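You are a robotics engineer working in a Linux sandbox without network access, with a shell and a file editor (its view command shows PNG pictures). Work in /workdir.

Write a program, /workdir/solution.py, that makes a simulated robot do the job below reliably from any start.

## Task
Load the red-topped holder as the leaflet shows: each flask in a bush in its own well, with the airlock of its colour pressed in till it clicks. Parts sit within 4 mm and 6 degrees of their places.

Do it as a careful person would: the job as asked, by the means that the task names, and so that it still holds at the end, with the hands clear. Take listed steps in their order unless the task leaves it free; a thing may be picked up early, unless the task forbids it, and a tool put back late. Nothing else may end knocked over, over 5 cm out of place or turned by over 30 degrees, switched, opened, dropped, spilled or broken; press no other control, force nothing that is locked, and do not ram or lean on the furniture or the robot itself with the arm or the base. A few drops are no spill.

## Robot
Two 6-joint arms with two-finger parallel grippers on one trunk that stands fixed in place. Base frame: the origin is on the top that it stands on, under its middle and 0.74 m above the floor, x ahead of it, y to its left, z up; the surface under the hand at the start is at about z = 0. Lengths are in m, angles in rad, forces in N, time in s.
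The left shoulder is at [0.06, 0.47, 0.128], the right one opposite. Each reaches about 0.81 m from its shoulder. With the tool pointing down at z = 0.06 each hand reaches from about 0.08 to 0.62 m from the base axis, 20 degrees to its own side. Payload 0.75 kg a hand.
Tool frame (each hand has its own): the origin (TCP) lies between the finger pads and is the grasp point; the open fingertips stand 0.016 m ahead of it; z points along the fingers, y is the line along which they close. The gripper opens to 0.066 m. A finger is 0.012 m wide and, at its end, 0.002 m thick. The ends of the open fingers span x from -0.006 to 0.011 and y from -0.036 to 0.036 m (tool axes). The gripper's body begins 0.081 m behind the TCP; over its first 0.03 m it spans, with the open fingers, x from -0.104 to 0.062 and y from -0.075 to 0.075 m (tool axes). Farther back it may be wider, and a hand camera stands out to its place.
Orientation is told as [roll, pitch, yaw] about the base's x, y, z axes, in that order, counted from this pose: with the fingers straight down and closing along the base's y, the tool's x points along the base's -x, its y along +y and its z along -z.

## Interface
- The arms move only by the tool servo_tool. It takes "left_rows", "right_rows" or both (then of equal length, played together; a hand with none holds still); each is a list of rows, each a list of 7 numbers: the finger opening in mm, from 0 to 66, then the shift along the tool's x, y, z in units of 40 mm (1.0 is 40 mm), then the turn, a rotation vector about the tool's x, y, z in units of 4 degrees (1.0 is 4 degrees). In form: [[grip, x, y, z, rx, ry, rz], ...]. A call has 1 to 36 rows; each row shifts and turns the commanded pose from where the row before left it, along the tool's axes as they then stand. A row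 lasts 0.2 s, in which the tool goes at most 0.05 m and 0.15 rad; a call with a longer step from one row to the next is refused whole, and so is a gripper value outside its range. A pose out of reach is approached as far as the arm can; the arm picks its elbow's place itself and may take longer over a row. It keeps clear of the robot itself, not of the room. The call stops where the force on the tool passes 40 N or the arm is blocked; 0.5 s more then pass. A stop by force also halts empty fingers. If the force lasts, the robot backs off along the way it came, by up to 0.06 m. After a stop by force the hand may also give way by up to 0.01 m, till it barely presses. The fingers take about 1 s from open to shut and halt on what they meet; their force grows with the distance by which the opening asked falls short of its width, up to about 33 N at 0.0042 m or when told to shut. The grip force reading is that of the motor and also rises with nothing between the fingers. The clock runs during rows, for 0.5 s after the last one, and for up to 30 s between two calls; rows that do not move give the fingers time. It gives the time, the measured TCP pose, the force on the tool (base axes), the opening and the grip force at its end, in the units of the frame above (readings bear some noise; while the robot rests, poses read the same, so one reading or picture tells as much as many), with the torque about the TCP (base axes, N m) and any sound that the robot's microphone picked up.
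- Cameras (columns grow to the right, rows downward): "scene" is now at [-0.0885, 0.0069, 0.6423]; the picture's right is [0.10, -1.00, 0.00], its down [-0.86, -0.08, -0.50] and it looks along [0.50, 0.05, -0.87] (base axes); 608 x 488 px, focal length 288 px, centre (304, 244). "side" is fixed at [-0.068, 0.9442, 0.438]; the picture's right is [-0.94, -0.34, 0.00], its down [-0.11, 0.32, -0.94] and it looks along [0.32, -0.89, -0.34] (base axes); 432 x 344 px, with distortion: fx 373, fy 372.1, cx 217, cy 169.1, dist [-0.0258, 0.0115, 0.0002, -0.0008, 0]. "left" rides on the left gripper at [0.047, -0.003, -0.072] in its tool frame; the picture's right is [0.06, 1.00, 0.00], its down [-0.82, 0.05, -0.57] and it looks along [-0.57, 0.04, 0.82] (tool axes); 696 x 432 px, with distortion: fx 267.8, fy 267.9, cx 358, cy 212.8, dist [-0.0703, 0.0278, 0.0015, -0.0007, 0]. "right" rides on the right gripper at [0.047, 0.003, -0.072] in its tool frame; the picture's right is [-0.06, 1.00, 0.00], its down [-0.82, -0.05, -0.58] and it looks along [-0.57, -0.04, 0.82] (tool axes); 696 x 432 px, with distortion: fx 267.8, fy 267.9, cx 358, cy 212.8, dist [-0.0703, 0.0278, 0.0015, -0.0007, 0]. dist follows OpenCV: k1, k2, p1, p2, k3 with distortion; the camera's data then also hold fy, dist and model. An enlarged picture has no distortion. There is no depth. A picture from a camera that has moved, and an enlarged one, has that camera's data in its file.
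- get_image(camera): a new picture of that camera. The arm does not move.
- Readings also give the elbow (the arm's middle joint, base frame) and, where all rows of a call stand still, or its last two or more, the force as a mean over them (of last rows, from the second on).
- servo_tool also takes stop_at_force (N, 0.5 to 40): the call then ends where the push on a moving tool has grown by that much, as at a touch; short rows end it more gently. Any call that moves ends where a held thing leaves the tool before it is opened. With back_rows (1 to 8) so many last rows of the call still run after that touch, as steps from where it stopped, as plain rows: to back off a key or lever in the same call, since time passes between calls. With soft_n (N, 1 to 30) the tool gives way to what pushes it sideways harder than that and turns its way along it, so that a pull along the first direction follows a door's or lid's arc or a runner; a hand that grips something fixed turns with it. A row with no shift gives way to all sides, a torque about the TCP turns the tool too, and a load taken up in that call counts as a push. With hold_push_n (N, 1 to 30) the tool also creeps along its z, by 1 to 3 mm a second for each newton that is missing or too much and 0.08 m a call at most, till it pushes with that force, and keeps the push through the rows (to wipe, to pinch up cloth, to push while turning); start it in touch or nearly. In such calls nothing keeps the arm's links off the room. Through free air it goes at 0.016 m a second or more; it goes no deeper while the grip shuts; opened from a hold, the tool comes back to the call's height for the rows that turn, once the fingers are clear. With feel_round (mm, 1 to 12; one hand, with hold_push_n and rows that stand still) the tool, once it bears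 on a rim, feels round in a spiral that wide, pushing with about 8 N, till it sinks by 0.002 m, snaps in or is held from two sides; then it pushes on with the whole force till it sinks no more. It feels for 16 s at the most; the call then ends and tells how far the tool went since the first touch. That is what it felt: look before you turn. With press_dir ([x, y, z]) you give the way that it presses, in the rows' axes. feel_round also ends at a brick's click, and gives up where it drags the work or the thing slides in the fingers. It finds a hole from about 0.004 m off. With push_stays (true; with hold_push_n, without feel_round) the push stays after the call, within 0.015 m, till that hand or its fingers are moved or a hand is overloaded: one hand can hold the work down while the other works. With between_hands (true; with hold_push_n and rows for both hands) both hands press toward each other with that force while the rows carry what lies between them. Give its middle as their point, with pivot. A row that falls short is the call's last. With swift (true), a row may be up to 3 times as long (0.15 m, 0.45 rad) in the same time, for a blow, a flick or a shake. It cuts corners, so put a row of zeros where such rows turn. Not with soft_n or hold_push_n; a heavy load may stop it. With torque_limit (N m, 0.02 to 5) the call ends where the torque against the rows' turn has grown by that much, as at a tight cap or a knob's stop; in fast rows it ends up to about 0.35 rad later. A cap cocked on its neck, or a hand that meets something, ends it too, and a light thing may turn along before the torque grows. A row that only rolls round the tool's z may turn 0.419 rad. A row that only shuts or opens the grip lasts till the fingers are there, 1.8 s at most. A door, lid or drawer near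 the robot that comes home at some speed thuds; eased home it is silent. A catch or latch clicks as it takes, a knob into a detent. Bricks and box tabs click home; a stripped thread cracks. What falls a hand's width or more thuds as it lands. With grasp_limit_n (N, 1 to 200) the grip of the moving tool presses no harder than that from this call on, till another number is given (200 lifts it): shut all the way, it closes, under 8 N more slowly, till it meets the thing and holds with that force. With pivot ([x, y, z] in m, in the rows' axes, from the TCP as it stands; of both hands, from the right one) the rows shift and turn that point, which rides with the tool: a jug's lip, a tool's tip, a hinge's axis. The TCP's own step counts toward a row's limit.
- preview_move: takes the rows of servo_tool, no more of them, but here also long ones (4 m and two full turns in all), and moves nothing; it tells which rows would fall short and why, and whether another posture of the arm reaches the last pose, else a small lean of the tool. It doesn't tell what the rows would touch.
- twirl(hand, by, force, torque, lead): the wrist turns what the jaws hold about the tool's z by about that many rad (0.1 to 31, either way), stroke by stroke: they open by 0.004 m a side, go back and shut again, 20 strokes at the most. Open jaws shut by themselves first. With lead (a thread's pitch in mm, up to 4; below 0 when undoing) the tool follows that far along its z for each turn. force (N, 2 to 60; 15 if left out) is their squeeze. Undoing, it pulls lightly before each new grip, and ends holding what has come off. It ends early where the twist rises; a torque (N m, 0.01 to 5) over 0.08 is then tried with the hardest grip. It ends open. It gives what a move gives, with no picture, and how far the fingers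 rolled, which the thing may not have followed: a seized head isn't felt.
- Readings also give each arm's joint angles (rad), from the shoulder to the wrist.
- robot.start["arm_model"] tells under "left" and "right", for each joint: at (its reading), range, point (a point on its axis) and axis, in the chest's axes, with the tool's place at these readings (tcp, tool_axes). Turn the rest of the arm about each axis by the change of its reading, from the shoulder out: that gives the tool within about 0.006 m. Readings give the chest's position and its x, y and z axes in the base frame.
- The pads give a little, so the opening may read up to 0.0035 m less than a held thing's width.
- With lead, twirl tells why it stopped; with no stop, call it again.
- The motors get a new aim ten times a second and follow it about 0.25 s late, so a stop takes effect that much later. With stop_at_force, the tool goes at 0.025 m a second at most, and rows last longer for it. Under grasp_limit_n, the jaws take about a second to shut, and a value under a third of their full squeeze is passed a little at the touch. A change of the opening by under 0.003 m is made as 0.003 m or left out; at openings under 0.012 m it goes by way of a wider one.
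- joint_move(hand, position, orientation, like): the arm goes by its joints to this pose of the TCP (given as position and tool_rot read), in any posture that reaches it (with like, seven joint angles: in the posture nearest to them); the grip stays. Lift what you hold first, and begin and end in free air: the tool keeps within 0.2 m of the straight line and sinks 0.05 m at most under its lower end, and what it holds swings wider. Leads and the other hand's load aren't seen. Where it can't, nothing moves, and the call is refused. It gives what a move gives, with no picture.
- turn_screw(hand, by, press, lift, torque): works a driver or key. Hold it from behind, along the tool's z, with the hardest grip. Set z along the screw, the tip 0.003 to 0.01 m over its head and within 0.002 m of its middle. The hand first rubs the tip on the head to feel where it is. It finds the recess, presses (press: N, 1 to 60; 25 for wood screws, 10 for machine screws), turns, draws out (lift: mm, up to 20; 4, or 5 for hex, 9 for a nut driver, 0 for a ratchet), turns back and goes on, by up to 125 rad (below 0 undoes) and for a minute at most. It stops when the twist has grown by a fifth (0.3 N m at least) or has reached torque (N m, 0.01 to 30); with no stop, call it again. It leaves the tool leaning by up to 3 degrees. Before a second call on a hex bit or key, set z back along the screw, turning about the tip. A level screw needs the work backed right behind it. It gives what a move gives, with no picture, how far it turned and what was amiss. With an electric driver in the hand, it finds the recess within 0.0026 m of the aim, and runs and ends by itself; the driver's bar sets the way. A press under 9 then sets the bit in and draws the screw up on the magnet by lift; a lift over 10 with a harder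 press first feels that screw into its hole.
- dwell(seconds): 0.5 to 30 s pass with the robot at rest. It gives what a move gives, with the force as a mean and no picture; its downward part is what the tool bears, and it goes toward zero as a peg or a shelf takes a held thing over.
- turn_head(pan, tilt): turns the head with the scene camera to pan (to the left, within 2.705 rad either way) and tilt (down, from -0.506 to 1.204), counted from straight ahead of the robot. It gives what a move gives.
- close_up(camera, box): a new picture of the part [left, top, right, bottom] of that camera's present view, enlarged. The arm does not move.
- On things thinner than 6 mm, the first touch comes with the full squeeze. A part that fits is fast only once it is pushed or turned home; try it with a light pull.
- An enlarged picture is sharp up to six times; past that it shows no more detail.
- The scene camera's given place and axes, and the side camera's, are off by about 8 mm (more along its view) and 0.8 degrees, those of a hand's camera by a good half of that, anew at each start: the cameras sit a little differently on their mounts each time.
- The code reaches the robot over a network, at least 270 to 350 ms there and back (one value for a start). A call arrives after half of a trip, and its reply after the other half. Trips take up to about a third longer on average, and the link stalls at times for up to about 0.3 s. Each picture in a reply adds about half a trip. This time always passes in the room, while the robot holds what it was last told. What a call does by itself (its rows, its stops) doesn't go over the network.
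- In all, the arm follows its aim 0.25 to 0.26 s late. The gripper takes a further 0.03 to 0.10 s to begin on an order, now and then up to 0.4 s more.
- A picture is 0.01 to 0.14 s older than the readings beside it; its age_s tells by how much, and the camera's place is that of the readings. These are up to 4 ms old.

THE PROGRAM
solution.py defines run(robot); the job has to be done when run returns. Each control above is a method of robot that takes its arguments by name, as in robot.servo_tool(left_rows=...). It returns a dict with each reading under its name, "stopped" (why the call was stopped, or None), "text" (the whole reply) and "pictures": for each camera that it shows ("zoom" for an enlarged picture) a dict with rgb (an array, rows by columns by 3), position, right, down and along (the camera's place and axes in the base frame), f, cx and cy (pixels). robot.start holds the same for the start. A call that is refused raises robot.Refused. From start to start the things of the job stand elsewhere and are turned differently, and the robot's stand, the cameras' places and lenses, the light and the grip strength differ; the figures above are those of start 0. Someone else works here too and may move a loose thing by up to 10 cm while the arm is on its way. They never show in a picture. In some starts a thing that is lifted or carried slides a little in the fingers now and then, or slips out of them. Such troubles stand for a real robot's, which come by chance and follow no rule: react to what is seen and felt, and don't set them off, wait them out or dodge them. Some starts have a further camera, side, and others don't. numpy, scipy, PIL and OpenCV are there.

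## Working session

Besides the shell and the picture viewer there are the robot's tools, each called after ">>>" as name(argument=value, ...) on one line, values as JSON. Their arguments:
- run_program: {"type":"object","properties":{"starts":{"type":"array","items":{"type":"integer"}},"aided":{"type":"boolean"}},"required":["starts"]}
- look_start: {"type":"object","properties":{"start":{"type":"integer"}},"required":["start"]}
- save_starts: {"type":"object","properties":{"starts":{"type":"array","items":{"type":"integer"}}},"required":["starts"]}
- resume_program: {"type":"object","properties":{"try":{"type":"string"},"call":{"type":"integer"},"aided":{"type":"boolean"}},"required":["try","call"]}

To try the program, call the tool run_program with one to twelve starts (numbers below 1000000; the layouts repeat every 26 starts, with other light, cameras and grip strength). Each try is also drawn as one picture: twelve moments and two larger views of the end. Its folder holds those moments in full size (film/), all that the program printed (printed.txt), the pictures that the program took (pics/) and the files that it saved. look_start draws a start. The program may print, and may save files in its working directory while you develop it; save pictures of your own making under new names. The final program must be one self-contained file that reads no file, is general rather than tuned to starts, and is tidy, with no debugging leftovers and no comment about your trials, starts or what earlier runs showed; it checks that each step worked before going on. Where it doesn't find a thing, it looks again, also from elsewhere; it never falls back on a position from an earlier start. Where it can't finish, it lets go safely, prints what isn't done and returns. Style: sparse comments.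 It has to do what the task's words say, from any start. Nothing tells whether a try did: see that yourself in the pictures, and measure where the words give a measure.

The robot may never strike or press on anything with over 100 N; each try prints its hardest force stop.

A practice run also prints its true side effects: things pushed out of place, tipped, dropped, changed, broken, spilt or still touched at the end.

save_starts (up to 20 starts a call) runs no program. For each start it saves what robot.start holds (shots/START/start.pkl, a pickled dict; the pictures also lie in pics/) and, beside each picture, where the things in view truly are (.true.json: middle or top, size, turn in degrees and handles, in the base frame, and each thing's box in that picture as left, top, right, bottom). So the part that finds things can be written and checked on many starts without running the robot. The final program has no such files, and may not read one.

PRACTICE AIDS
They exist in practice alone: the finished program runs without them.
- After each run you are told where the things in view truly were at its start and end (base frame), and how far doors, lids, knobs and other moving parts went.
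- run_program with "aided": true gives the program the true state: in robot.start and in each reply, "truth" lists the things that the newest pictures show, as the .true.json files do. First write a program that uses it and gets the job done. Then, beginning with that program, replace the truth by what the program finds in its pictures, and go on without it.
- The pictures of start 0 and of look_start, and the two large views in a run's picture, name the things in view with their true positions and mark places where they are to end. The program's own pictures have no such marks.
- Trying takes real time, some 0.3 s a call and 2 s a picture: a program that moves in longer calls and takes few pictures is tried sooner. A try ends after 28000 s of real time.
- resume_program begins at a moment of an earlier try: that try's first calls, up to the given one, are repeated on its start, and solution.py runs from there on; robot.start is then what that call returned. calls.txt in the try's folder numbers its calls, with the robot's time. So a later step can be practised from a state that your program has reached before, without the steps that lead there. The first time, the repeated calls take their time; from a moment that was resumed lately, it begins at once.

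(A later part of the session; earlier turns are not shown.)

```bash
cd /workdir && cat src/70_job.py
```

```text
# ---------------------------------------------------------------- the job

class Job:
    def __init__(self, robot):
        self.link, self.scene = Link(robot), Scene()
        self.arms = [Arm(self.link, side) for side in SHOULDER]
        self.wells, self.clicked, self.setbacks = None, set(), []
        self.head_error, self.eye = np.eye(4), None

    # Getting about

    def travel(self, arm, goal, margin=0.0):
        path, gap = route(self.scene, arm, goal, margin if len(arm.sightings) > 1 else 30 * MM)
        fastest = 28 if arm.load and arm.load.kind is FLASK else 42
        arm.follow(arm.paced(path, np.clip(8 * MM + 0.9 * gap[1:], 10 * MM, fastest * MM)))

    def park(self, arm):
        for _ in range(3):
            if norm(arm.read[:3, 3] - arm.rest[:3, 3]) < 0.06:
                break
            with suppress(Retry):
                self.travel(arm, arm.pose(arm_angles(arm.side, arm.rest)))
                break
            with suppress(Retry):
                arm.glide(arm.tool @ shift(-40 * MM * Z), free=False)
        if arm.command is not arm.rest:
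            arm.reset()

    # Looking

    def overview(self, pan=0.0):
        view = self.link.overview(pan)
        view.T = view.T @ self.head_error
        view.things = self.scene.known
        refine([(view, body) for body in FOOT_PLATES + [self.scene.holder]],
               {view: (view.T, spreads(2, 2, 0.3, 0.3))}, (9, 5, 3, 2))
        return view

    def first_look(self):
        for pan in (0.0, 0.3, -0.3, 0.6, -0.6):
            view = self.link.overview(pan)
            told = view.T
            if self.scene.find_fixtures(view):
                self.head_error, self.eye = inv(told) @ view.T, view.foot
                self.scene.update(view)
                self.scene.read_leaflet(view)
                return
        raise GiveUp('the holder or its leaflet is not in sight')

    def look_around(self, satisfied):
        """Looks from elsewhere, with the head and then with the hands, till nothing more is wanted."""
        def study(view):
            self.scene.search(view)
            self.scene.read_leaflet(view)

        for pan in (0.45, -0.45):
            if not satisfied():
                study(self.overview(pan))
        for arm in self.arms:
            inward = -np.sign(arm.shoulder[1])
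            for swing, reach in ((-0.35, 0.25), (0.35, 0.22), (1.1, 0.22), (1.25, 0.4), (0.8, 0.42), (0.2, 0.42)):
                if satisfied():
                    break
                with suppress(Retry):
                    self.travel(arm, shift(arm.shoulder * [1, 1, 0]) @ turn('z', inward * swing)
                                @ shift([reach, 0, 0.27]) @ turn('y', 0.15) @ DOWN, 20 * MM)
                    view = arm.look()
                    refine([(view, body) for body in self.scene.blocks + self.scene.known + [self.scene.leaflet]],
                           {view: (view.T, spreads(3, 3, 0.3, 0.3))}, (8, 5, 3, 2))
                    study(view)
            self.park(arm)

    def calibrate(self, arm):
        """Fits the arm's errors to what its camera shows of the holder from widely different postures."""
        scene, holder = self.scene, self.scene.holder
        arm.find_fingers()
        bearing = np.arctan2(*(holder.foot - arm.shoulder)[1::-1])
        swing, reach, height, heading, tilt = grid(np.linspace(-0.6, 0.6, 5), np.linspace(0.22, 0.62, 6), [0.2, 0.24, 0.29],
                                                   np.linspace(-1.2, 1.2, 5), [0, 0.25, 0.5]).T
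        poses = (shift(arm.shoulder * [1, 1, 0]) @ turn('z', bearing + swing) @ shift(np.c_[reach, 0 * reach, height])
                 @ turn('z', heading) @ turn('y', -tilt) @ DOWN)
        rim = holder.contour(self.eye).point[::5]
        share = arm.eye.shows(apply(inv(poses), rim).reshape(-1, 3)).reshape(len(poses), -1).mean(1)
        share *= reachable(arm.angles(poses), -1) * (room(scene, arm, poses, 30 * MM) > 20 * MM)
        poses = poses[share > 0.6 * share.max()]
        postures = arm.angles(poses) * [2, 1.5, 1, 1, 1, 0.6]
        novelty = np.full(len(poses), np.inf)
        k = np.argmax(share[share > 0.6 * share.max()] + 5 * poses[:, 2, 3] - 0.1 * np.abs(postures[:, 5]))
        for _ in range(12):
            with suppress(Retry):
                self.travel(arm, poses[k])
                if arm.eye.quality < 0.7 and not arm.sightings:
                    arm.find_fingers()
                self.sight_holder(arm)
            if len(arm.sightings) == 6:
                break
            novelty = np.minimum(novelty, norm(postures - postures[k], axis=1))
            k = novelty.argmax()
        trace('errors', arm.error / MM)  #D
        self.park(arm)
        if len(arm.sightings) < 3:
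            raise GiveUp(f'the {arm.side} hand cannot make out the holder')

    def sight_holder(self, arm):
        view, holder = arm.look(), self.scene.holder
        view.things = self.scene.known
        told, trials = view.T, []
        for roll in (0, -4, 4, -8, 8) if len(arm.sightings) < 2 else (0,):
            view.T = told @ turn('z', roll * DEG)
            register(view, [holder], 40 if arm.sightings else 76, spreads(12, 12, 3, 2))
            trials.append((agreement(view, holder), view.T))
        quality, view.T = best_of(trials)
        if quality > 0.6:
            information = refine([(view, holder)], {view: (view.T, spreads(20, 20, 5, 5))})
            arm.learn(view.T, information)
        trace('sight', quality, unrigid(inv(told) @ view.T) / MM, 'left', unrigid(inv(arm.tool @ arm.eye.T) @ view.T) / MM)  #D

    def spot(self, arm, part):
        """The part as the hand's camera sees it from close by."""
        view = arm.look()
        view.things = [thing for thing in self.scene.blocks + self.scene.known if thing is not part]
        sight, toppled, trials = unit(part.middle - view.foot), lean(part.T) > 10 * DEG, []
        tilt = 2 * (toppled or part.kind is FLASK)
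        for depth in (0, -8 * MM, 8 * MM):
            found = part.at(shift(depth * sight) @ part.T)
            nudge(view, found, 26)
            refine([(view, found)], {found: (shift(found.handle), spreads(8, 5, 5 * toppled, 5 * toppled))}, (7, 5, 3))
            refine([(view, found)], {found: (shift(found.handle), spreads(8, 5, tilt, tilt))}, (3, 2, 2))
            trials.append((agreement(view, found), found))
        quality, found = best_of(trials)
        trace('spot', part, quality, (found.handle - part.handle) / MM, lean(found.T) / DEG, truly(found))  #D
        if quality < 0.45 or norm(found.handle - part.handle) > 18 * MM:
            part.T = None
            self.scene.search(view)
            raise Retry(f'the {part} is not where it was seen')
        return found

    def check_load(self, arm, view):
        """Measures how the part sits between the fingers."""
        if not arm.holds(arm.load.kind):
            raise Retry(f'the {arm.load} has left the fingers')
        view.things, pads, trials = [], arm.tool @ shift(PAD), []
        for swing in (None, 0, -4, 4, -8, 8, -13, 13, -19, 19, -26, 26, -35, 35, -45, 45):
            found = arm.load.at(pads @ turn('y', (swing or 0) * DEG) @ inv(pads) @ arm.held.T)
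            if trials:
                nudge(view, found, 30)
            for turns, reaches in (((0.3, 0.1, 0.3), (9, 6, 4) if trials else (4, 3)), ((1, 3, 1), (3, 2, 2))):
                refine([(view, found)], {found: (pads, np.r_[6 * MM, 2 * MM, 6 * MM, np.radians(turns)])}, reaches)
            surprise = min(norm(found.axis - arm.held.axis) / DEG / 50, 0.07)
            trials.append((agreement(view, found) - surprise, found))
            quality, found = best_of(trials)
            if quality > (0.85 if len(trials) < 6 else 0.72):
                break
        trace('load', found, quality, unrigid(inv(pads) @ found.T @ inv(arm.held.T) @ pads) / MM, truly(found))  #D
        if quality > 0.35:
            arm.load = found.at(inv(arm.tool) @ found.T)

    def aim(self, arm, goal, target, drift):
        """Where the goal lies for this arm, by its camera: gives the shift from the goal as the scene has it."""
        view, holder = arm.look(), self.scene.holder
        self.check_load(arm, view)
        told, view.T = view.T, shift(-drift) @ view.T
        view.things = self.scene.known + [holder, arm.load.at(shift(-drift) @ arm.held.T)]
        near = [part for part in self.scene.known if norm((part.foot - goal[:3, 3])[:2]) < 0.13]
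        anchor = next((body for body in (target, holder) if len(view.outline(body)[1]) > 45), None)
        if anchor is None:
            return drift
        doubt = spreads(4, 4, 0.15, 0.15)
        register(view, [anchor], 24, doubt)
        refine([(view, body) for body in [holder] + near], {view: (view.T, doubt)}, (4, 3, 2))
        if anchor is not holder:
            view.things.remove(anchor)
            anchor = Part(FLASK, anchor.colour, anchor.T, FLASK_NECK)
            refine([(view, anchor)], {view: (shift(view.foot), spreads(2, 0.2, 0))}, (4, 3, 2))
        measured = apply(told @ inv(view.T), goal[:3, 3]) - goal[:3, 3]
        trace('aim', anchor is holder, agreement(view, anchor), agreement(view, holder), view.outline(target)[3], measured / MM)  #D
        return measured if agreement(view, anchor) > 0.4 and norm(measured) < 15 * MM else drift

    def vantage(self, arm, hover, target):
        """A pose at or near the hovering one from which the hand's camera sees the target past its load."""
        back = unit(np.cross(hover[:3, 1], -Z))
        offsets = grid([0, 25, 50, 80], [0, -35, 35], [0, 25]) * MM @ np.array([back, np.cross(Z, back), Z])
        poses = shift(offsets) @ hover
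        usable = reachable(arm.angles(poses)) & (room(self.scene, arm, poses) > 12 * MM)
        view = copy(arm.eye)
        view.open = ~view.region(gripper_pieces(arm.load.kind.width)[:6], 3)
        merit = np.full(len(poses), -np.inf)
        for k in np.flatnonzero(usable | ~offsets.any(1)):
            view.T, view.things = poses[k] @ arm.eye.T, self.scene.known + [arm.load.at(poses[k] @ arm.load.T)]
            merit[k] = min(len(view.outline(target)[1]), 60) - 0.4 * norm(offsets[k]) / MM
        trace('vantage', offsets[merit.argmax()] / MM, merit.max(), merit[0])  #D
        return poses[merit.argmax()]

    # Handling

    def pick(self, arm, part, grasp):
        arm.opening = jaws(part.kind)
        self.travel(arm, arm.backed(part.T @ grasp, STANDOFF))
        found = self.spot(arm, part)
        pose = found.T @ grasp
        arm.glide(pose @ shift(-28 * MM * Z))
        arm.settle(pose @ shift(-28 * MM * Z), PAD, (1.4 if part.kind is BUSH else 2.2) * MM)
        arm.glide(pose, 12 * MM, free=False)
        trace('at grasp', (arm.tool - pose)[:3, 3] / MM, arm.sense('ft_force'))  #D
        if norm((arm.tool - pose)[:3, 3]) > 7 * MM:
            raise Retry(f'the fingers did not get round the {part}')
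        arm.settle(pose, PAD, 1.8 * MM)
        before = arm.tool
        arm.grip(0)
        trace('gripped', arm.sense('gripper_width') / MM)  #D
        if not arm.holds(part.kind):
            raise Retry(f'the fingers missed the {part}')
        seat = inv(before) @ found.T
        centring = shift(-apply(inv(before), found.handle)[1] * Y)
        arm.load = Part(part.kind, part.colour, centring @ seat, HELD_BUSH if part.kind is BUSH else None)
        height = max(lift_height(self.scene, part, part.T), (part.kind.hold + 15) * MM - part.handle[2])
        part.T = None
        arm.glide(shift(height * Z) @ arm.tool, 14 * MM)
        self.check_load(arm, arm.look())

    def facing(self, arm, part, goal):
        """The cost of leaving the held part at the goal, and the goal turned the best way for that."""
        cost, q = awkwardness(self.scene, arm, part, goal, HEADINGS @ inv(arm.load.T))
        cost += 0.15 * ((q - arm.q)[:, 3:] ** 2).sum(1)
        return cost.min(), goal @ HEADINGS[cost.argmin()]

    def release(self, arm):
        arm.grip(jaws(arm.load.kind) if arm.load else max(arm.opening, 50))
        arm.load = None
        arm.glide(arm.backed(arm.tool, 45 * MM), 16 * MM, free=False)

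    def put_down(self, arm, part, spot):
        goal = self.facing(arm, part, spot)[1]
        self.travel(arm, shift(25 * MM * Z) @ goal @ inv(arm.load.T))
        self.check_load(arm, arm.look())
        for height in (6, 0, -3, -6, -9):
            arm.glide(shift(height * MM * Z) @ goal @ inv(arm.load.T), 8 * MM, free=height > 0)
            trace('down', height, arm.held.foot / MM, arm.sense('ft_force'))  #D
            if height <= 0 and arm.held.foot[2] > (height + 2.5) * MM:
                break
        arm.follow([arm.q], free=False)
        part.T = shift(arm.held.foot * [1, 1, 0])
        self.release(arm)

    def insert(self, arm, part, goal):
        kind, holder = part.kind, self.scene.holder
        target = self.find(FLASK, part.colour) if kind is AIRLOCK else holder
        cost, goal = self.facing(arm, part, goal)
        if cost >= HOPELESS:
            raise Retry(f'the {part} cannot go in as it is held')
        depth, drift = kind.entry - kind.seat, np.zeros(3)

        def over(height):
            return shift(drift + height * MM * Z) @ goal @ inv(arm.load.T)

        def offset():
            return (arm.held.foot - goal[:3, 3] - drift) / MM

        lookout = self.vantage(arm, over(depth + HOVER), target)
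        self.travel(arm, lookout)
        mouth = shift(depth * MM * Z) @ goal
        if norm((lookout - over(depth + HOVER))[:3, 3]) > MM:
            drift = self.aim(arm, mouth, target, drift)
            self.travel(arm, over(depth + HOVER))
            self.check_load(arm, arm.look())
        else:
            drift = self.aim(arm, mouth, target, drift)
        self.link.sounds = ''
        for attempt, miss in enumerate(np.array([0 * X, 0 * X, 0 * X, X, -X, Y, -Y, 2 * X, -2 * X]) * 2 * MM):
            aside = shift(unit(np.cross(arm.tool[:3, 1], Z)) * miss[0] + arm.tool[:3, 1] * miss[1])
            arm.glide(aside @ over(depth + 5), 8 * MM, free=not attempt)
            if attempt:
                self.check_load(arm, arm.look())
            arm.settle(aside @ over(depth + 5), arm.load.foot, 1.3 * MM)
            trace('over', offset(), arm.sense('ft_force'))  #D
            arm.glide(aside @ over(depth - 8), 5 * MM, free=False)
            trace('in', offset(), arm.sense('ft_force'))  #D
            if offset()[2] < depth - 4 and (kind is not AIRLOCK or self.press(arm, over, offset)):
                break
        else:
            raise Retry(f'the {part} does not go in')
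        if kind is AIRLOCK:
            self.clicked.add(part)
        else:
            arm.glide(aside @ over(4 if kind is BUSH else -1), 12 * MM, free=False)
            trace('home', offset(), arm.sense('ft_force'))  #D
            if offset()[2] > 14:
                raise Retry(f'the {part} sticks halfway')
        arm.way = np.zeros(6)
        arm.follow([arm.q], free=False)
        part.T = shift(goal[:3, 3])
        self.release(arm)

    def press(self, arm, over, offset):
        """Presses the held airlock ever harder; tells whether it has gone home."""
        for push in (8, 12, 16, 20, 24, 28):
            height = offset()[2]
            arm.follow([arm.angles(over(height - np.clip(height, 0, 4)))], push, free=False)
            trace('press', push, offset(), lean(arm.held.T) / DEG, arm.sense('ft_force'))  #D
            if any(sound in self.link.sounds for sound in ('snap', 'click')):
                return True
            if arm.sense('ft_force')[2] > 32:
                break
        arm.follow([arm.q], free=False)
        self.check_load(arm, arm.look())
        print(f'No click was heard from the {arm.load}, which stands {offset()[2]:.0f} mm over its seat.')
        return offset()[2] < 1

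    def recover(self, arm, part):
        """After a mishap: sets down what the hand still holds, and frees the hand."""
        for _ in range(3):
            if not (arm.load and arm.holds(arm.load.kind)):
                break
            with suppress(Retry):
                arm.glide(shift(lift_height(self.scene, part, arm.held.T) * Z) @ arm.tool, 10 * MM, free=False)
            with suppress(Retry):
                self.check_load(arm, arm.look())
                spots = Planner(self.scene, self.arms, self.setbacks).free_spots(part, self.eye)
                if spots:
                    self.put_down(arm, part, min(spots, key=lambda spot: self.facing(arm, part, spot)[0]))
                    return
        with suppress(Retry):
            self.release(arm)

    # Deciding

    def find(self, kind, colour):
        return next(part for part in self.scene.parts if part.kind is kind and part.colour == colour)

    def goal(self, kind, colour):
        if kind is AIRLOCK and self.seated(FLASK, colour):
            return shift(self.find(FLASK, colour).top * [1, 1, 0] + kind.seat * MM * Z)
        return shift(self.scene.holder.well(self.wells[colour]) + kind.seat * MM * Z)

    def seated(self, kind, colour):
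        """The part that sits as it should in that colour's well, if there is one."""
        return next((part for part in self.scene.known if part.kind is kind and part.colour in (colour, None)
                     and norm(part.foot - self.goal(kind, colour)[:3, 3]) < 5 * MM and lean(part.T) < 6 * DEG
                     and (kind is not AIRLOCK or part in self.clicked)), None)

    def undone(self):
        return [(kind, colour) for kind in (BUSH, FLASK, AIRLOCK) for colour in self.wells if not self.seated(kind, colour)]

    def loose(self):
        done = [self.seated(kind, colour) for kind in (BUSH, FLASK, AIRLOCK) for colour in self.wells]
        return [part for part in self.scene.known if part not in done]

    def next_move(self):
        """The next carry: a part to its place, to a stopover, or out of the way."""
        planner, loose = Planner(self.scene, self.arms, self.setbacks), self.loose()

        def aside(parts):
            plans = (planner.stopover(part, [], self.eye) for part in parts)
            return next((plan for plan in plans if plan.cost < HOPELESS), None)

        kind = self.undone()[0][0]
        colours = [colour for other, colour in self.undone() if other is kind][:1 if kind is FLASK else None]
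        goals = [self.goal(kind, colour) for colour in colours]
        spaces = np.vstack([apply(goal, Part(kind, None).skin()) for goal in goals])
        parts = [part for part in loose if part.kind is kind and part.colour in (None, *colours)]
        urgent = aside(part for part in loose if self.scene.level(part) == PLATE_HEIGHT
                       or part not in parts and part.distance(spaces).min() < 14 * MM and self.scene.level(part) > 0)
        if urgent or not parts:
            return urgent
        plans = [[planner.direct(part, part.T, goal) if part.colour in (None, colour) else None
                  for colour, goal in zip(colours, goals)] for part in parts]
        pairs = linear_sum_assignment([[min(plan.cost, 20) if plan else HOPELESS for plan in row] for row in plans])
        ranked = sorted((plans[i][j] for i, j in zip(*pairs)),
                        key=lambda plan: (max(plan.pick_cost, 5), -norm(plan.goal[:3, 3] - plan.arm.shoulder)))
        for plan in ranked:
            if plan.cost > 7:
                plan = min(plan, planner.stopover(plan.part, [plan.goal], self.eye), key=lambda option: option.cost)
            if plan.cost < HOPELESS:
                return plan
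        crowded = np.array([point for plan in ranked for point in (plan.part.handle, plan.goal[:3, 3])])
        return aside(sorted((part for part in loose if part not in parts and part.distance(crowded).min() < 0.1),
                            key=lambda part: part.distance(crowded).min()))

    def carry(self, plan):
        arm, part = plan.arm, plan.part
        trace('=== carry', part, arm.side, part.foot / MM, '->', plan.goal[:3, 3] / MM, 'cost', plan.cost, plan.pick_cost, 'tilt', np.arctan2(-plan.grasp[2, 0], -plan.grasp[2, 2]), arm.angles(part.T @ plan.grasp) / DEG)  #D
        try:
            self.pick(arm, part, plan.grasp)
            (self.insert if plan.goal[2, 3] > MM else self.put_down)(arm, part, plan.goal)
            self.setbacks = [failed for failed in self.setbacks if failed.part is not part]
        except Retry as mishap:
            print(f'Trying again: {mishap}.')
            self.setbacks.append(plan)
            self.recover(arm, part)
        self.park(arm)

    def work(self):
        scene = self.scene
        for arm in self.arms:
            arm.reset()
        self.first_look()
        for arm in self.arms:
            self.calibrate(arm)
        self.look_around(lambda: scene.instructions() and not scene.missing)
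        self.wells = scene.instructions()
        if not self.wells:
            raise GiveUp('the leaflet cannot be read')
        print('The leaflet says: ' + ', '.join(f'{colour} in {WELL_NAMES[k]}' for colour, k in self.wells.items()) + '.')
        for _ in range(45):
            unseen = len(scene.missing)
            scene.update(self.overview())
            self.look_around(lambda: len(scene.missing) <= unseen)
            if not self.undone():
                return
            plan = self.next_move()
            if plan is None and scene.missing:
                self.look_around(lambda: not scene.missing)
                plan = self.undone() and self.next_move()
            if not plan:
                raise GiveUp('the next part is not in sight or cannot be reached')
            self.carry(plan)
        raise GiveUp('too many tries have failed')


def run(robot):
    job = Job(robot)
    try:
        job.work()
        print('The holder is loaded.')
    except (GiveUp, Retry) as reason:
        for arm in job.arms if job.scene.leaflet else ():
            with suppress(Retry):
                job.park(arm)
        left = [f'{kind.name} for {colour}' for kind, colour in job.undone()] if job.wells else ['everything']
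        print(f'Stopped, as {reason}. Not done: {", ".join(left)}.')
```

```bash
cd /workdir && cat src/10_geometry.py src/40_scene.py
```

```text
"""Loads the red-topped holder as its leaflet shows: bushes, then flasks, then airlocks."""
from collections import namedtuple
from contextlib import suppress
from copy import copy
from itertools import permutations, product

import cv2
import numpy as np
from scipy.ndimage import gaussian_filter1d, minimum_filter1d
from scipy.optimize import least_squares, linear_sum_assignment
from scipy.sparse import csr_matrix
from scipy.sparse.csgraph import dijkstra
from scipy.spatial import cKDTree
from scipy.spatial.transform import Rotation

MM = 0.001
DEG = np.pi / 180
X, Y, Z = np.eye(3)
norm, inv = np.linalg.norm, np.linalg.inv


class Retry(Exception):
    """A step did not work out; the scene has to be looked at again."""


class GiveUp(Exception):
    """The job cannot be finished."""


# ---------------------------------------------------------------- geometry

def shift(p):
    p = np.asarray(p, float)
    T = np.tile(np.eye(4), p.shape[:-1] + (1, 1))
    T[..., :3, 3] = p
    return T


def turn(axis, angle):
    angle = np.asarray(angle, float)
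    i, j = (('xyz'.index(axis) + k) % 3 for k in (1, 2))
    T = np.tile(np.eye(4), angle.shape + (1, 1))
    T[..., i, i] = T[..., j, j] = np.cos(angle)
    T[..., j, i], T[..., i, j] = np.sin(angle), -np.sin(angle)
    return T


def rigid(v):
    """The pose for a shift v[:3] and a rotation vector v[3:]."""
    T = shift(v[..., :3])
    T[..., :3, :3] = Rotation.from_rotvec(v[..., 3:]).as_matrix()
    return T


def unrigid(T):
    return np.concatenate([T[..., :3, 3], Rotation.from_matrix(T[..., :3, :3]).as_rotvec()], -1)


def apply(T, points):
    if np.ndim(points) == 1:
        return T[..., :3, :3] @ points + T[..., :3, 3]
    return points @ np.swapaxes(T[..., :3, :3], -1, -2) + T[..., None, :3, 3]


def unit(v):
    return v / (norm(v, axis=-1, keepdims=True) + 1e-12)


def lean(T):
    return np.arccos(np.clip(T[..., 2, 2], -1, 1))


def aligned(T, axis, foot):
    """T turned the shortest way till its z lies along the axis, and set at the foot."""
    cross = np.cross(T[:3, 2], axis)
    out = rigid(np.r_[0, 0, 0, unit(cross) * np.arctan2(norm(cross), T[:3, 2] @ axis)]) @ T
    out[:3, 3] = foot
    return out


def grid(*axes):
    return np.stack(np.meshgrid(*axes, indexing='ij'), -1).reshape(-1, len(axes))


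# ---------------------------------------------------------------- the robot's build

SHOULDER = {'left': np.array([0.06, 0.47, 0.128]), 'right': np.array([0.06, -0.47, 0.128])}
UPPER_ARM, FOREARM, HAND = np.array([0.05955, 0, 0.3]), 0.3, 0.1997
JOINT_LOW = np.array([-2.6, -1.6, 0.62, -1.5, 0.3, -2.9])
JOINT_HIGH = np.array([2.6, 1.12, 2.85, 1.5, 2.1, 2.9])
RESERVE_LOW, RESERVE_HIGH = np.array([0.1, 0.1, 0.26, 0.3, 0.1, 0.1]), 0.07
DOWN = turn('y', np.pi)
PAD = np.array([3, 0, 5]) * MM
WIDE_OPEN = 66
STIFFNESS = np.array([43, 265, 227, 78, 37, 10.4])


def arm_frames(side, q):
    """Elbow, wrist and tool frames at the joint angles q."""
    q = np.moveaxis(q, -1, 0)
    elbow = shift(SHOULDER[side]) @ turn('z', q[0]) @ turn('y', q[1]) @ shift(UPPER_ARM) @ turn('y', q[2])
    wrist = elbow @ shift(FOREARM * Z) @ turn('z', q[3]) @ turn('y', q[4])
    return elbow, wrist, wrist @ turn('z', q[5]) @ shift(HAND * Z)


def arm_angles(side, T):
    """Joint angles for a tool pose; out of reach, the elbow comes out straight."""
    w = apply(T, -HAND * Z) - SHOULDER[side]
    upper, crank = norm(UPPER_ARM), np.arctan2(UPPER_ARM[0], UPPER_ARM[2])
    bend = np.arccos(np.clip(((w * w).sum(-1) - upper ** 2 - FOREARM ** 2) / (2 * upper * FOREARM), -1, 1))
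    waist = np.arctan2(w[..., 1], w[..., 0])
    pitch = np.arctan2(norm(w[..., :2], axis=-1), w[..., 2]) - np.arctan2(
        FOREARM * np.sin(bend), upper + FOREARM * np.cos(bend))
    M = turn('y', -pitch - bend) @ turn('z', -waist) @ T
    return np.stack([waist, pitch - crank, bend + crank, np.arctan2(M[..., 1, 2], M[..., 0, 2]), lean(M),
                     np.arctan2(M[..., 2, 1], -M[..., 2, 0])], -1)


def torques(side, q, force):
    """Joint torques of the arm's own weight, and of a downward force at the pads."""
    elbow, wrist, tool = arm_frames(side, q)
    s, e, w = SHOULDER[side], elbow[:3, 3], wrist[:3, 3]
    axes = np.array([Z, elbow[:3, 1], elbow[:3, 1], elbow[:3, 2], wrist[:3, 1], tool[:3, 2]])

    def moment(point, newtons, last_joint):
        return (np.cross(point - [s, s, e, w, w, w], -newtons * Z) * axes).sum(1) * (np.arange(6) <= last_joint)

    links = [(s + 0.7 * (e - s), 7.7, 1), (e + 0.62 * (w - e), 7.2, 2), (apply(tool, -0.02 * X - 0.1 * Z), 7.0, 5)]
    return sum(moment(*link) for link in links), moment(apply(tool, PAD), force, 5)


def reachable(q, reserve=0.0):
    """Whether the joints stay in their working range, widened by that share of the reserve."""
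    return ((q > JOINT_LOW - reserve * RESERVE_LOW) & (q < JOINT_HIGH + reserve * RESERVE_HIGH)).all(-1)


def wedge(front, back, step):
    """Surface points of a block between two sections (z, x0, x1, y0, y1), given in mm."""
    front, back = np.array(front, float), np.array(back, float)
    count = lambda a, b: int(abs(a - b) / step) + 2
    points = []
    for z, x0, x1, y0, y1 in np.linspace(front, back, count(front[0], back[0])):
        layer = grid(np.linspace(x0, x1, count(x0, x1)), np.linspace(y0, y1, count(y0, y1)), [z])
        points.append(layer[np.isin(layer[:, 0], (x0, x1)) | np.isin(layer[:, 1], (y0, y1)) | (z == front[0])])
    return np.vstack(points) * MM


FINGER = [wedge((16, -3, 9, 0, 2), (-2, -5, 12, 0, 9), 7),
          wedge((-2, -5, 12, 0, 9), (-46, -13, 20, 0, 28), 13),
          wedge((-46, -13, 26, 0, 30), (-81, -20, 28, 0, 30), 20)]
PALM = [wedge((-81, -30, 30, -75, 75), (-115, -30, 30, -75, 75), 21),
        wedge((-66, 38, 68, -14, 14), (-98, 30, 68, -14, 14), 17),
        wedge((-88, -106, -58, -23, 23), (-135, -106, -30, -23, 23), 26),
        wedge((-115, -35, 30, -30, 30), (-215, -35, 35, -35, 35), 40)]
UPPER_ARM_SKIN = wedge((200, -16, 16, -25, 25), (316, -16, 16, -36, 36), 60)
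FOREARM_SKIN = wedge((0, -30, 30, -32, 32), (320, -30, 30, -32, 32), 50)


def gripper_pieces(opening):
    return [(piece + opening * MM / 2 * Y) * [1, sign, 1] for piece in FINGER for sign in (1, -1)] + PALM


# ---------------------------------------------------------------- what stands where

UPRIGHT = [np.eye(4)]
TOPPLED = [turn('z', heading * DEG) @ turn('y', tilt * DEG)
           for tilt, step in ((25, 45), (60, 20), (90, 15), (180, 360)) for heading in range(0, 360, step)]


class Scene:
    """The things on the table. A part whose pose is None has not been found."""

    def __init__(self):
        self.holder, self.leaflet, self.racks = None, None, []
        self.parts = [Part(kind, colour) for kind in (FLASK, AIRLOCK) for colour in HUES]
        self.parts += [Part(BUSH, None) for _ in HUES]
        self.discs, self.icons = [], []

    @property
    def blocks(self):
        return [self.holder] + self.racks

    @property
    def known(self):
        return [part for part in self.parts if part.T is not None]

    @property
    def missing(self):
        return [part for part in self.parts if part.T is None]

    @property
    def obstacles(self):
        return self.blocks + [self.leaflet, POST] + PEDESTALS + self.known

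    def level(self, part):
        """The height of the fixed surface under a part."""
        point = part.foot if lean(part.T) < 75 * DEG else part.middle
        level = max(block.level(point, part.kind.solids[0][2] * MM - 5 * MM) for block in self.blocks)
        if level == 6 * MM and part.kind is BUSH:
            return BUSH.seat * MM
        return max(level, PLATE_HEIGHT * any(norm((point - p.foot)[:2]) < PLATE_RADIUS for p in PEDESTALS))

    def clearance(self, points, without=()):
        """For each set of points, the distance to the nearest thing, up to 8 cm."""
        x, y, z = np.moveaxis(points - self.holder.foot, -1, 0)
        gap = np.minimum(np.min([z, WALL_AHEAD - x, WALL_RIGHT + y], (0, 2)), 0.08)
        centre = points.mean(1)
        size = norm(points[0] - centre[0], axis=1).max()
        for thing in self.obstacles:
            if thing not in without:
                near = thing.distance(centre) - size < gap
                if near.any():
                    gap[near] = np.minimum(gap[near], thing.distance(points[near]).min(1))
        return gap

    # Fixed things

    def find_fixture(self, view, shape, mask, yaws):
        found = hunt(view, [shape.at(turn('z', yaw * DEG)) for yaw in yaws], mask, 3.0, 4)
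        for body in found:
            refine([(view, body)], {body: (body.T, spreads(20, 5, 0.5, 5))}, (9, 6, 4, 3, 2))
        best = max(found, key=lambda body: agreement(view, body), default=None)
        trace('fixture', best and agreement(view, best), best and unrigid(best.T) / MM)  #D
        return best if best and agreement(view, best) > 0.4 else None

    def find_fixtures(self, view):
        """Finds holder, leaflet and racks, and corrects the scene camera on the holder and the arms' foot plates."""
        doubt = spreads(8, 14, 0.8, 0.8)
        register(view, FOOT_PLATES, 60, doubt)
        red = cv2.erode(np.uint8(view.painted('red') > 0.3), np.ones((3, 3))) > 0
        holder = self.find_fixture(view, HOLDER, red, range(-24, 25, 4))
        if holder is None:
            return False
        holder.T = aligned(holder.T, Z, holder.foot * [1, 1, 0])
        refine([(view, body) for body in FOOT_PLATES + [holder]],
               {view: (view.T, doubt), holder: (holder.T, spreads(20, 0, 0, 5))}, (9, 6, 4, 3, 2, 2))
        self.holder = holder
        free = ~view.region([holder.corners()], 4)
        self.leaflet = self.find_fixture(view, Leaflet(np.eye(4)), red & free, range(-30, 31, 2))
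        if self.leaflet is None:
            return False
        free &= self.white(view) & ~view.region([self.leaflet.corners()], 4)
        free = cv2.erode(np.uint8(free), np.ones((13, 13))) > 0
        self.racks = [rack for rack in (self.find_fixture(view, shape, free, range(-42, 46, 6)) for shape in RACKS) if rack]
        for rack in self.racks:
            rack.T = set_down(view, rack.at(aligned(rack.T, Z, rack.foot * [1, 1, 0])),
                              view.project(rack.mark(view.foot)), 0).T
        return True

    @staticmethod
    def table(view):
        return view.region([grid(np.linspace(-0.06, 0.72, 12), np.linspace(-0.72, 0.9, 20), [0])])

    def white(self, view):
        table, light = self.table(view) & view.open, view.rgb.min(2)
        return table & (light > 1.15 * np.median(light[table])) if table.any() else table

    # The leaflet

    def read_leaflet(self, view):
        """Notes the colours that this view shows on the plan's wells and on the steps' icons."""
        leaflet = self.leaflet.at(self.leaflet.T)
        refine([(view, leaflet)], {leaflet: (leaflet.T, spreads(6, 4, 0.5, 0.5))}, (8, 5, 3, 2))
        if agreement(view, leaflet) < 0.4:
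            return
        dots = grid([-2, 0, 2], [-1.2, 0, 1.2], [0]) * MM
        for notes, places in ((self.discs, leaflet.discs), (self.icons, leaflet.icons)):
            points = apply(leaflet.T @ leaflet.sheet, places[:, None] + dots)
            rgb = np.median(view.colours(view.project(points)), axis=1)
            seen = [view.shows(p).all() and view.scale(p[0]) > 0.55 for p in points]
            notes.append(np.where(seen, [paint(rgb, colour) for colour in HUES], np.nan))

    def instructions(self):
        """Each colour's well, in the order of the steps; None while the leaflet is not read for sure."""
        places = []
        for notes in (self.discs, self.icons):
            if not notes:
                return None
            votes = np.ma.masked_invalid(notes).mean(0).filled(0.15) - 0.15
            ranked = sorted(permutations(range(votes.shape[1]), len(HUES)), key=lambda p: -votes[range(4), p].sum())
            trace('votes', ranked[0], votes[range(4), ranked[0]] * 100, votes[range(4), ranked[1]] * 100)  #D
            if (votes[range(4), ranked[0]] - votes[range(4), ranked[1]]).sum() < 0.1:
                return None
            places.append(ranked[0])
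        return {colour: well for _, colour, well in sorted(zip(places[1], HUES, places[0]))}

    # Loose parts

    @staticmethod
    def polish(view, part):
        """Fits a part to the view and rates the fit."""
        tilt = lean(part.T) / DEG
        if tilt < 10 or tilt > 170:
            freedom = spreads(8, 0, 2 * (part.kind is FLASK))
        else:
            freedom = spreads(8, 0, 0.3 if abs(tilt - 90) < 5 else 10, 10)
        refine([(view, part)], {part: (shift(part.middle), freedom)})
        part.quality = agreement(view, part)
        return part

    def grounded(self, view, part):
        """The part moved along the line of sight onto each surface where it could rest."""
        pixel = view.project(part.mark(view.foot))
        for level in (0, 7 * MM, 16 * MM, *(block.height for block in self.blocks)):
            under = self.level(set_down(view, part, pixel, level))
            if abs(under - level) < 2 * MM:
                yield set_down(view, part, pixel, under)

    def candidates(self, view, part, poses):
        mask = self.white(view) if part.kind is BUSH else view.painted(part.colour) > 0.3
        mask = cv2.dilate(np.uint8(mask), np.ones((13, 13) if part.kind is FLASK else (3, 3))) > 0
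        for rough in hunt(view, [part.at(T) for T in poses], mask, 1.6, 12 if len(poses) > 1 or not part.colour else 4):
            if len(poses) > 1:
                self.polish(view, rough)
            for found in self.grounded(view, rough):
                self.polish(view, found)
                if self.plausible(found):
                    yield found

    def plausible(self, part):
        """It is on the bench, it is no print on the leaflet, and if it leans, something props it up."""
        skin = apply(part.T, part.skin())
        steady = not 15 < lean(part.T) / DEG < 75 or any(thing.distance(skin).min() < 10 * MM for thing in self.obstacles)
        return (steady and self.leaflet.distance(part.middle) > 8 * MM
                and -0.08 < part.foot[0] < self.holder.foot[0] + WALL_AHEAD)

    def search(self, view):
        """Looks for the missing parts: clear upright ones first, then those that are half hidden or toppled."""
        pool = []
        for poses, needed in ((UPRIGHT, 0.72), (UPRIGHT, 0.72), (TOPPLED, 0.5)):
            view.things = self.blocks + self.known
            for part in {str(part): part for part in self.missing}.values():
                pool += self.candidates(view, part, poses)
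            while True:
                view.things = self.blocks + self.known
                wanted = {str(part): part for part in self.missing}
                pool = [found for found in pool if str(found) in wanted and not self.clashes(found)]
                rated = [agreement(view, found) - 0.05 * (lean(found.T) > 15 * DEG) for found in pool]
                if max(rated, default=0) < needed:
                    break
                best = pool.pop(int(np.argmax(rated)))
                wanted[str(best)].T = best.T
                trace('found', best, max(rated), best.foot / MM, lean(best.T) / DEG, truly(best))  #D

    def clashes(self, part):
        return any(other.distance(part.middle) < 6 * MM and {other.kind.name, part.kind.name} != {'bush', 'flask'}
                   for other in self.known)

    def update(self, view):
        """Checks the known parts against a view and searches it for the others."""
        for part in self.known:
            view.things = self.blocks + [other for other in self.known if other is not part]
            covered = any(norm((other.foot - part.foot)[:2]) < 15 * MM and other.top[2] > part.top[2]
                          for other in view.things[len(self.blocks):])
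            if covered or view.outline(part)[3] < 0.35:
                continue
            found = self.polish(view, part.at(part.T))
            if found.quality < 0.45 or norm(found.middle - part.middle) > 2 * MM: trace('track', part, found.quality, (found.middle - part.middle) / MM, truly(found))  #D
            part.T = found.T if found.quality > 0.42 else None
        self.search(view)
```

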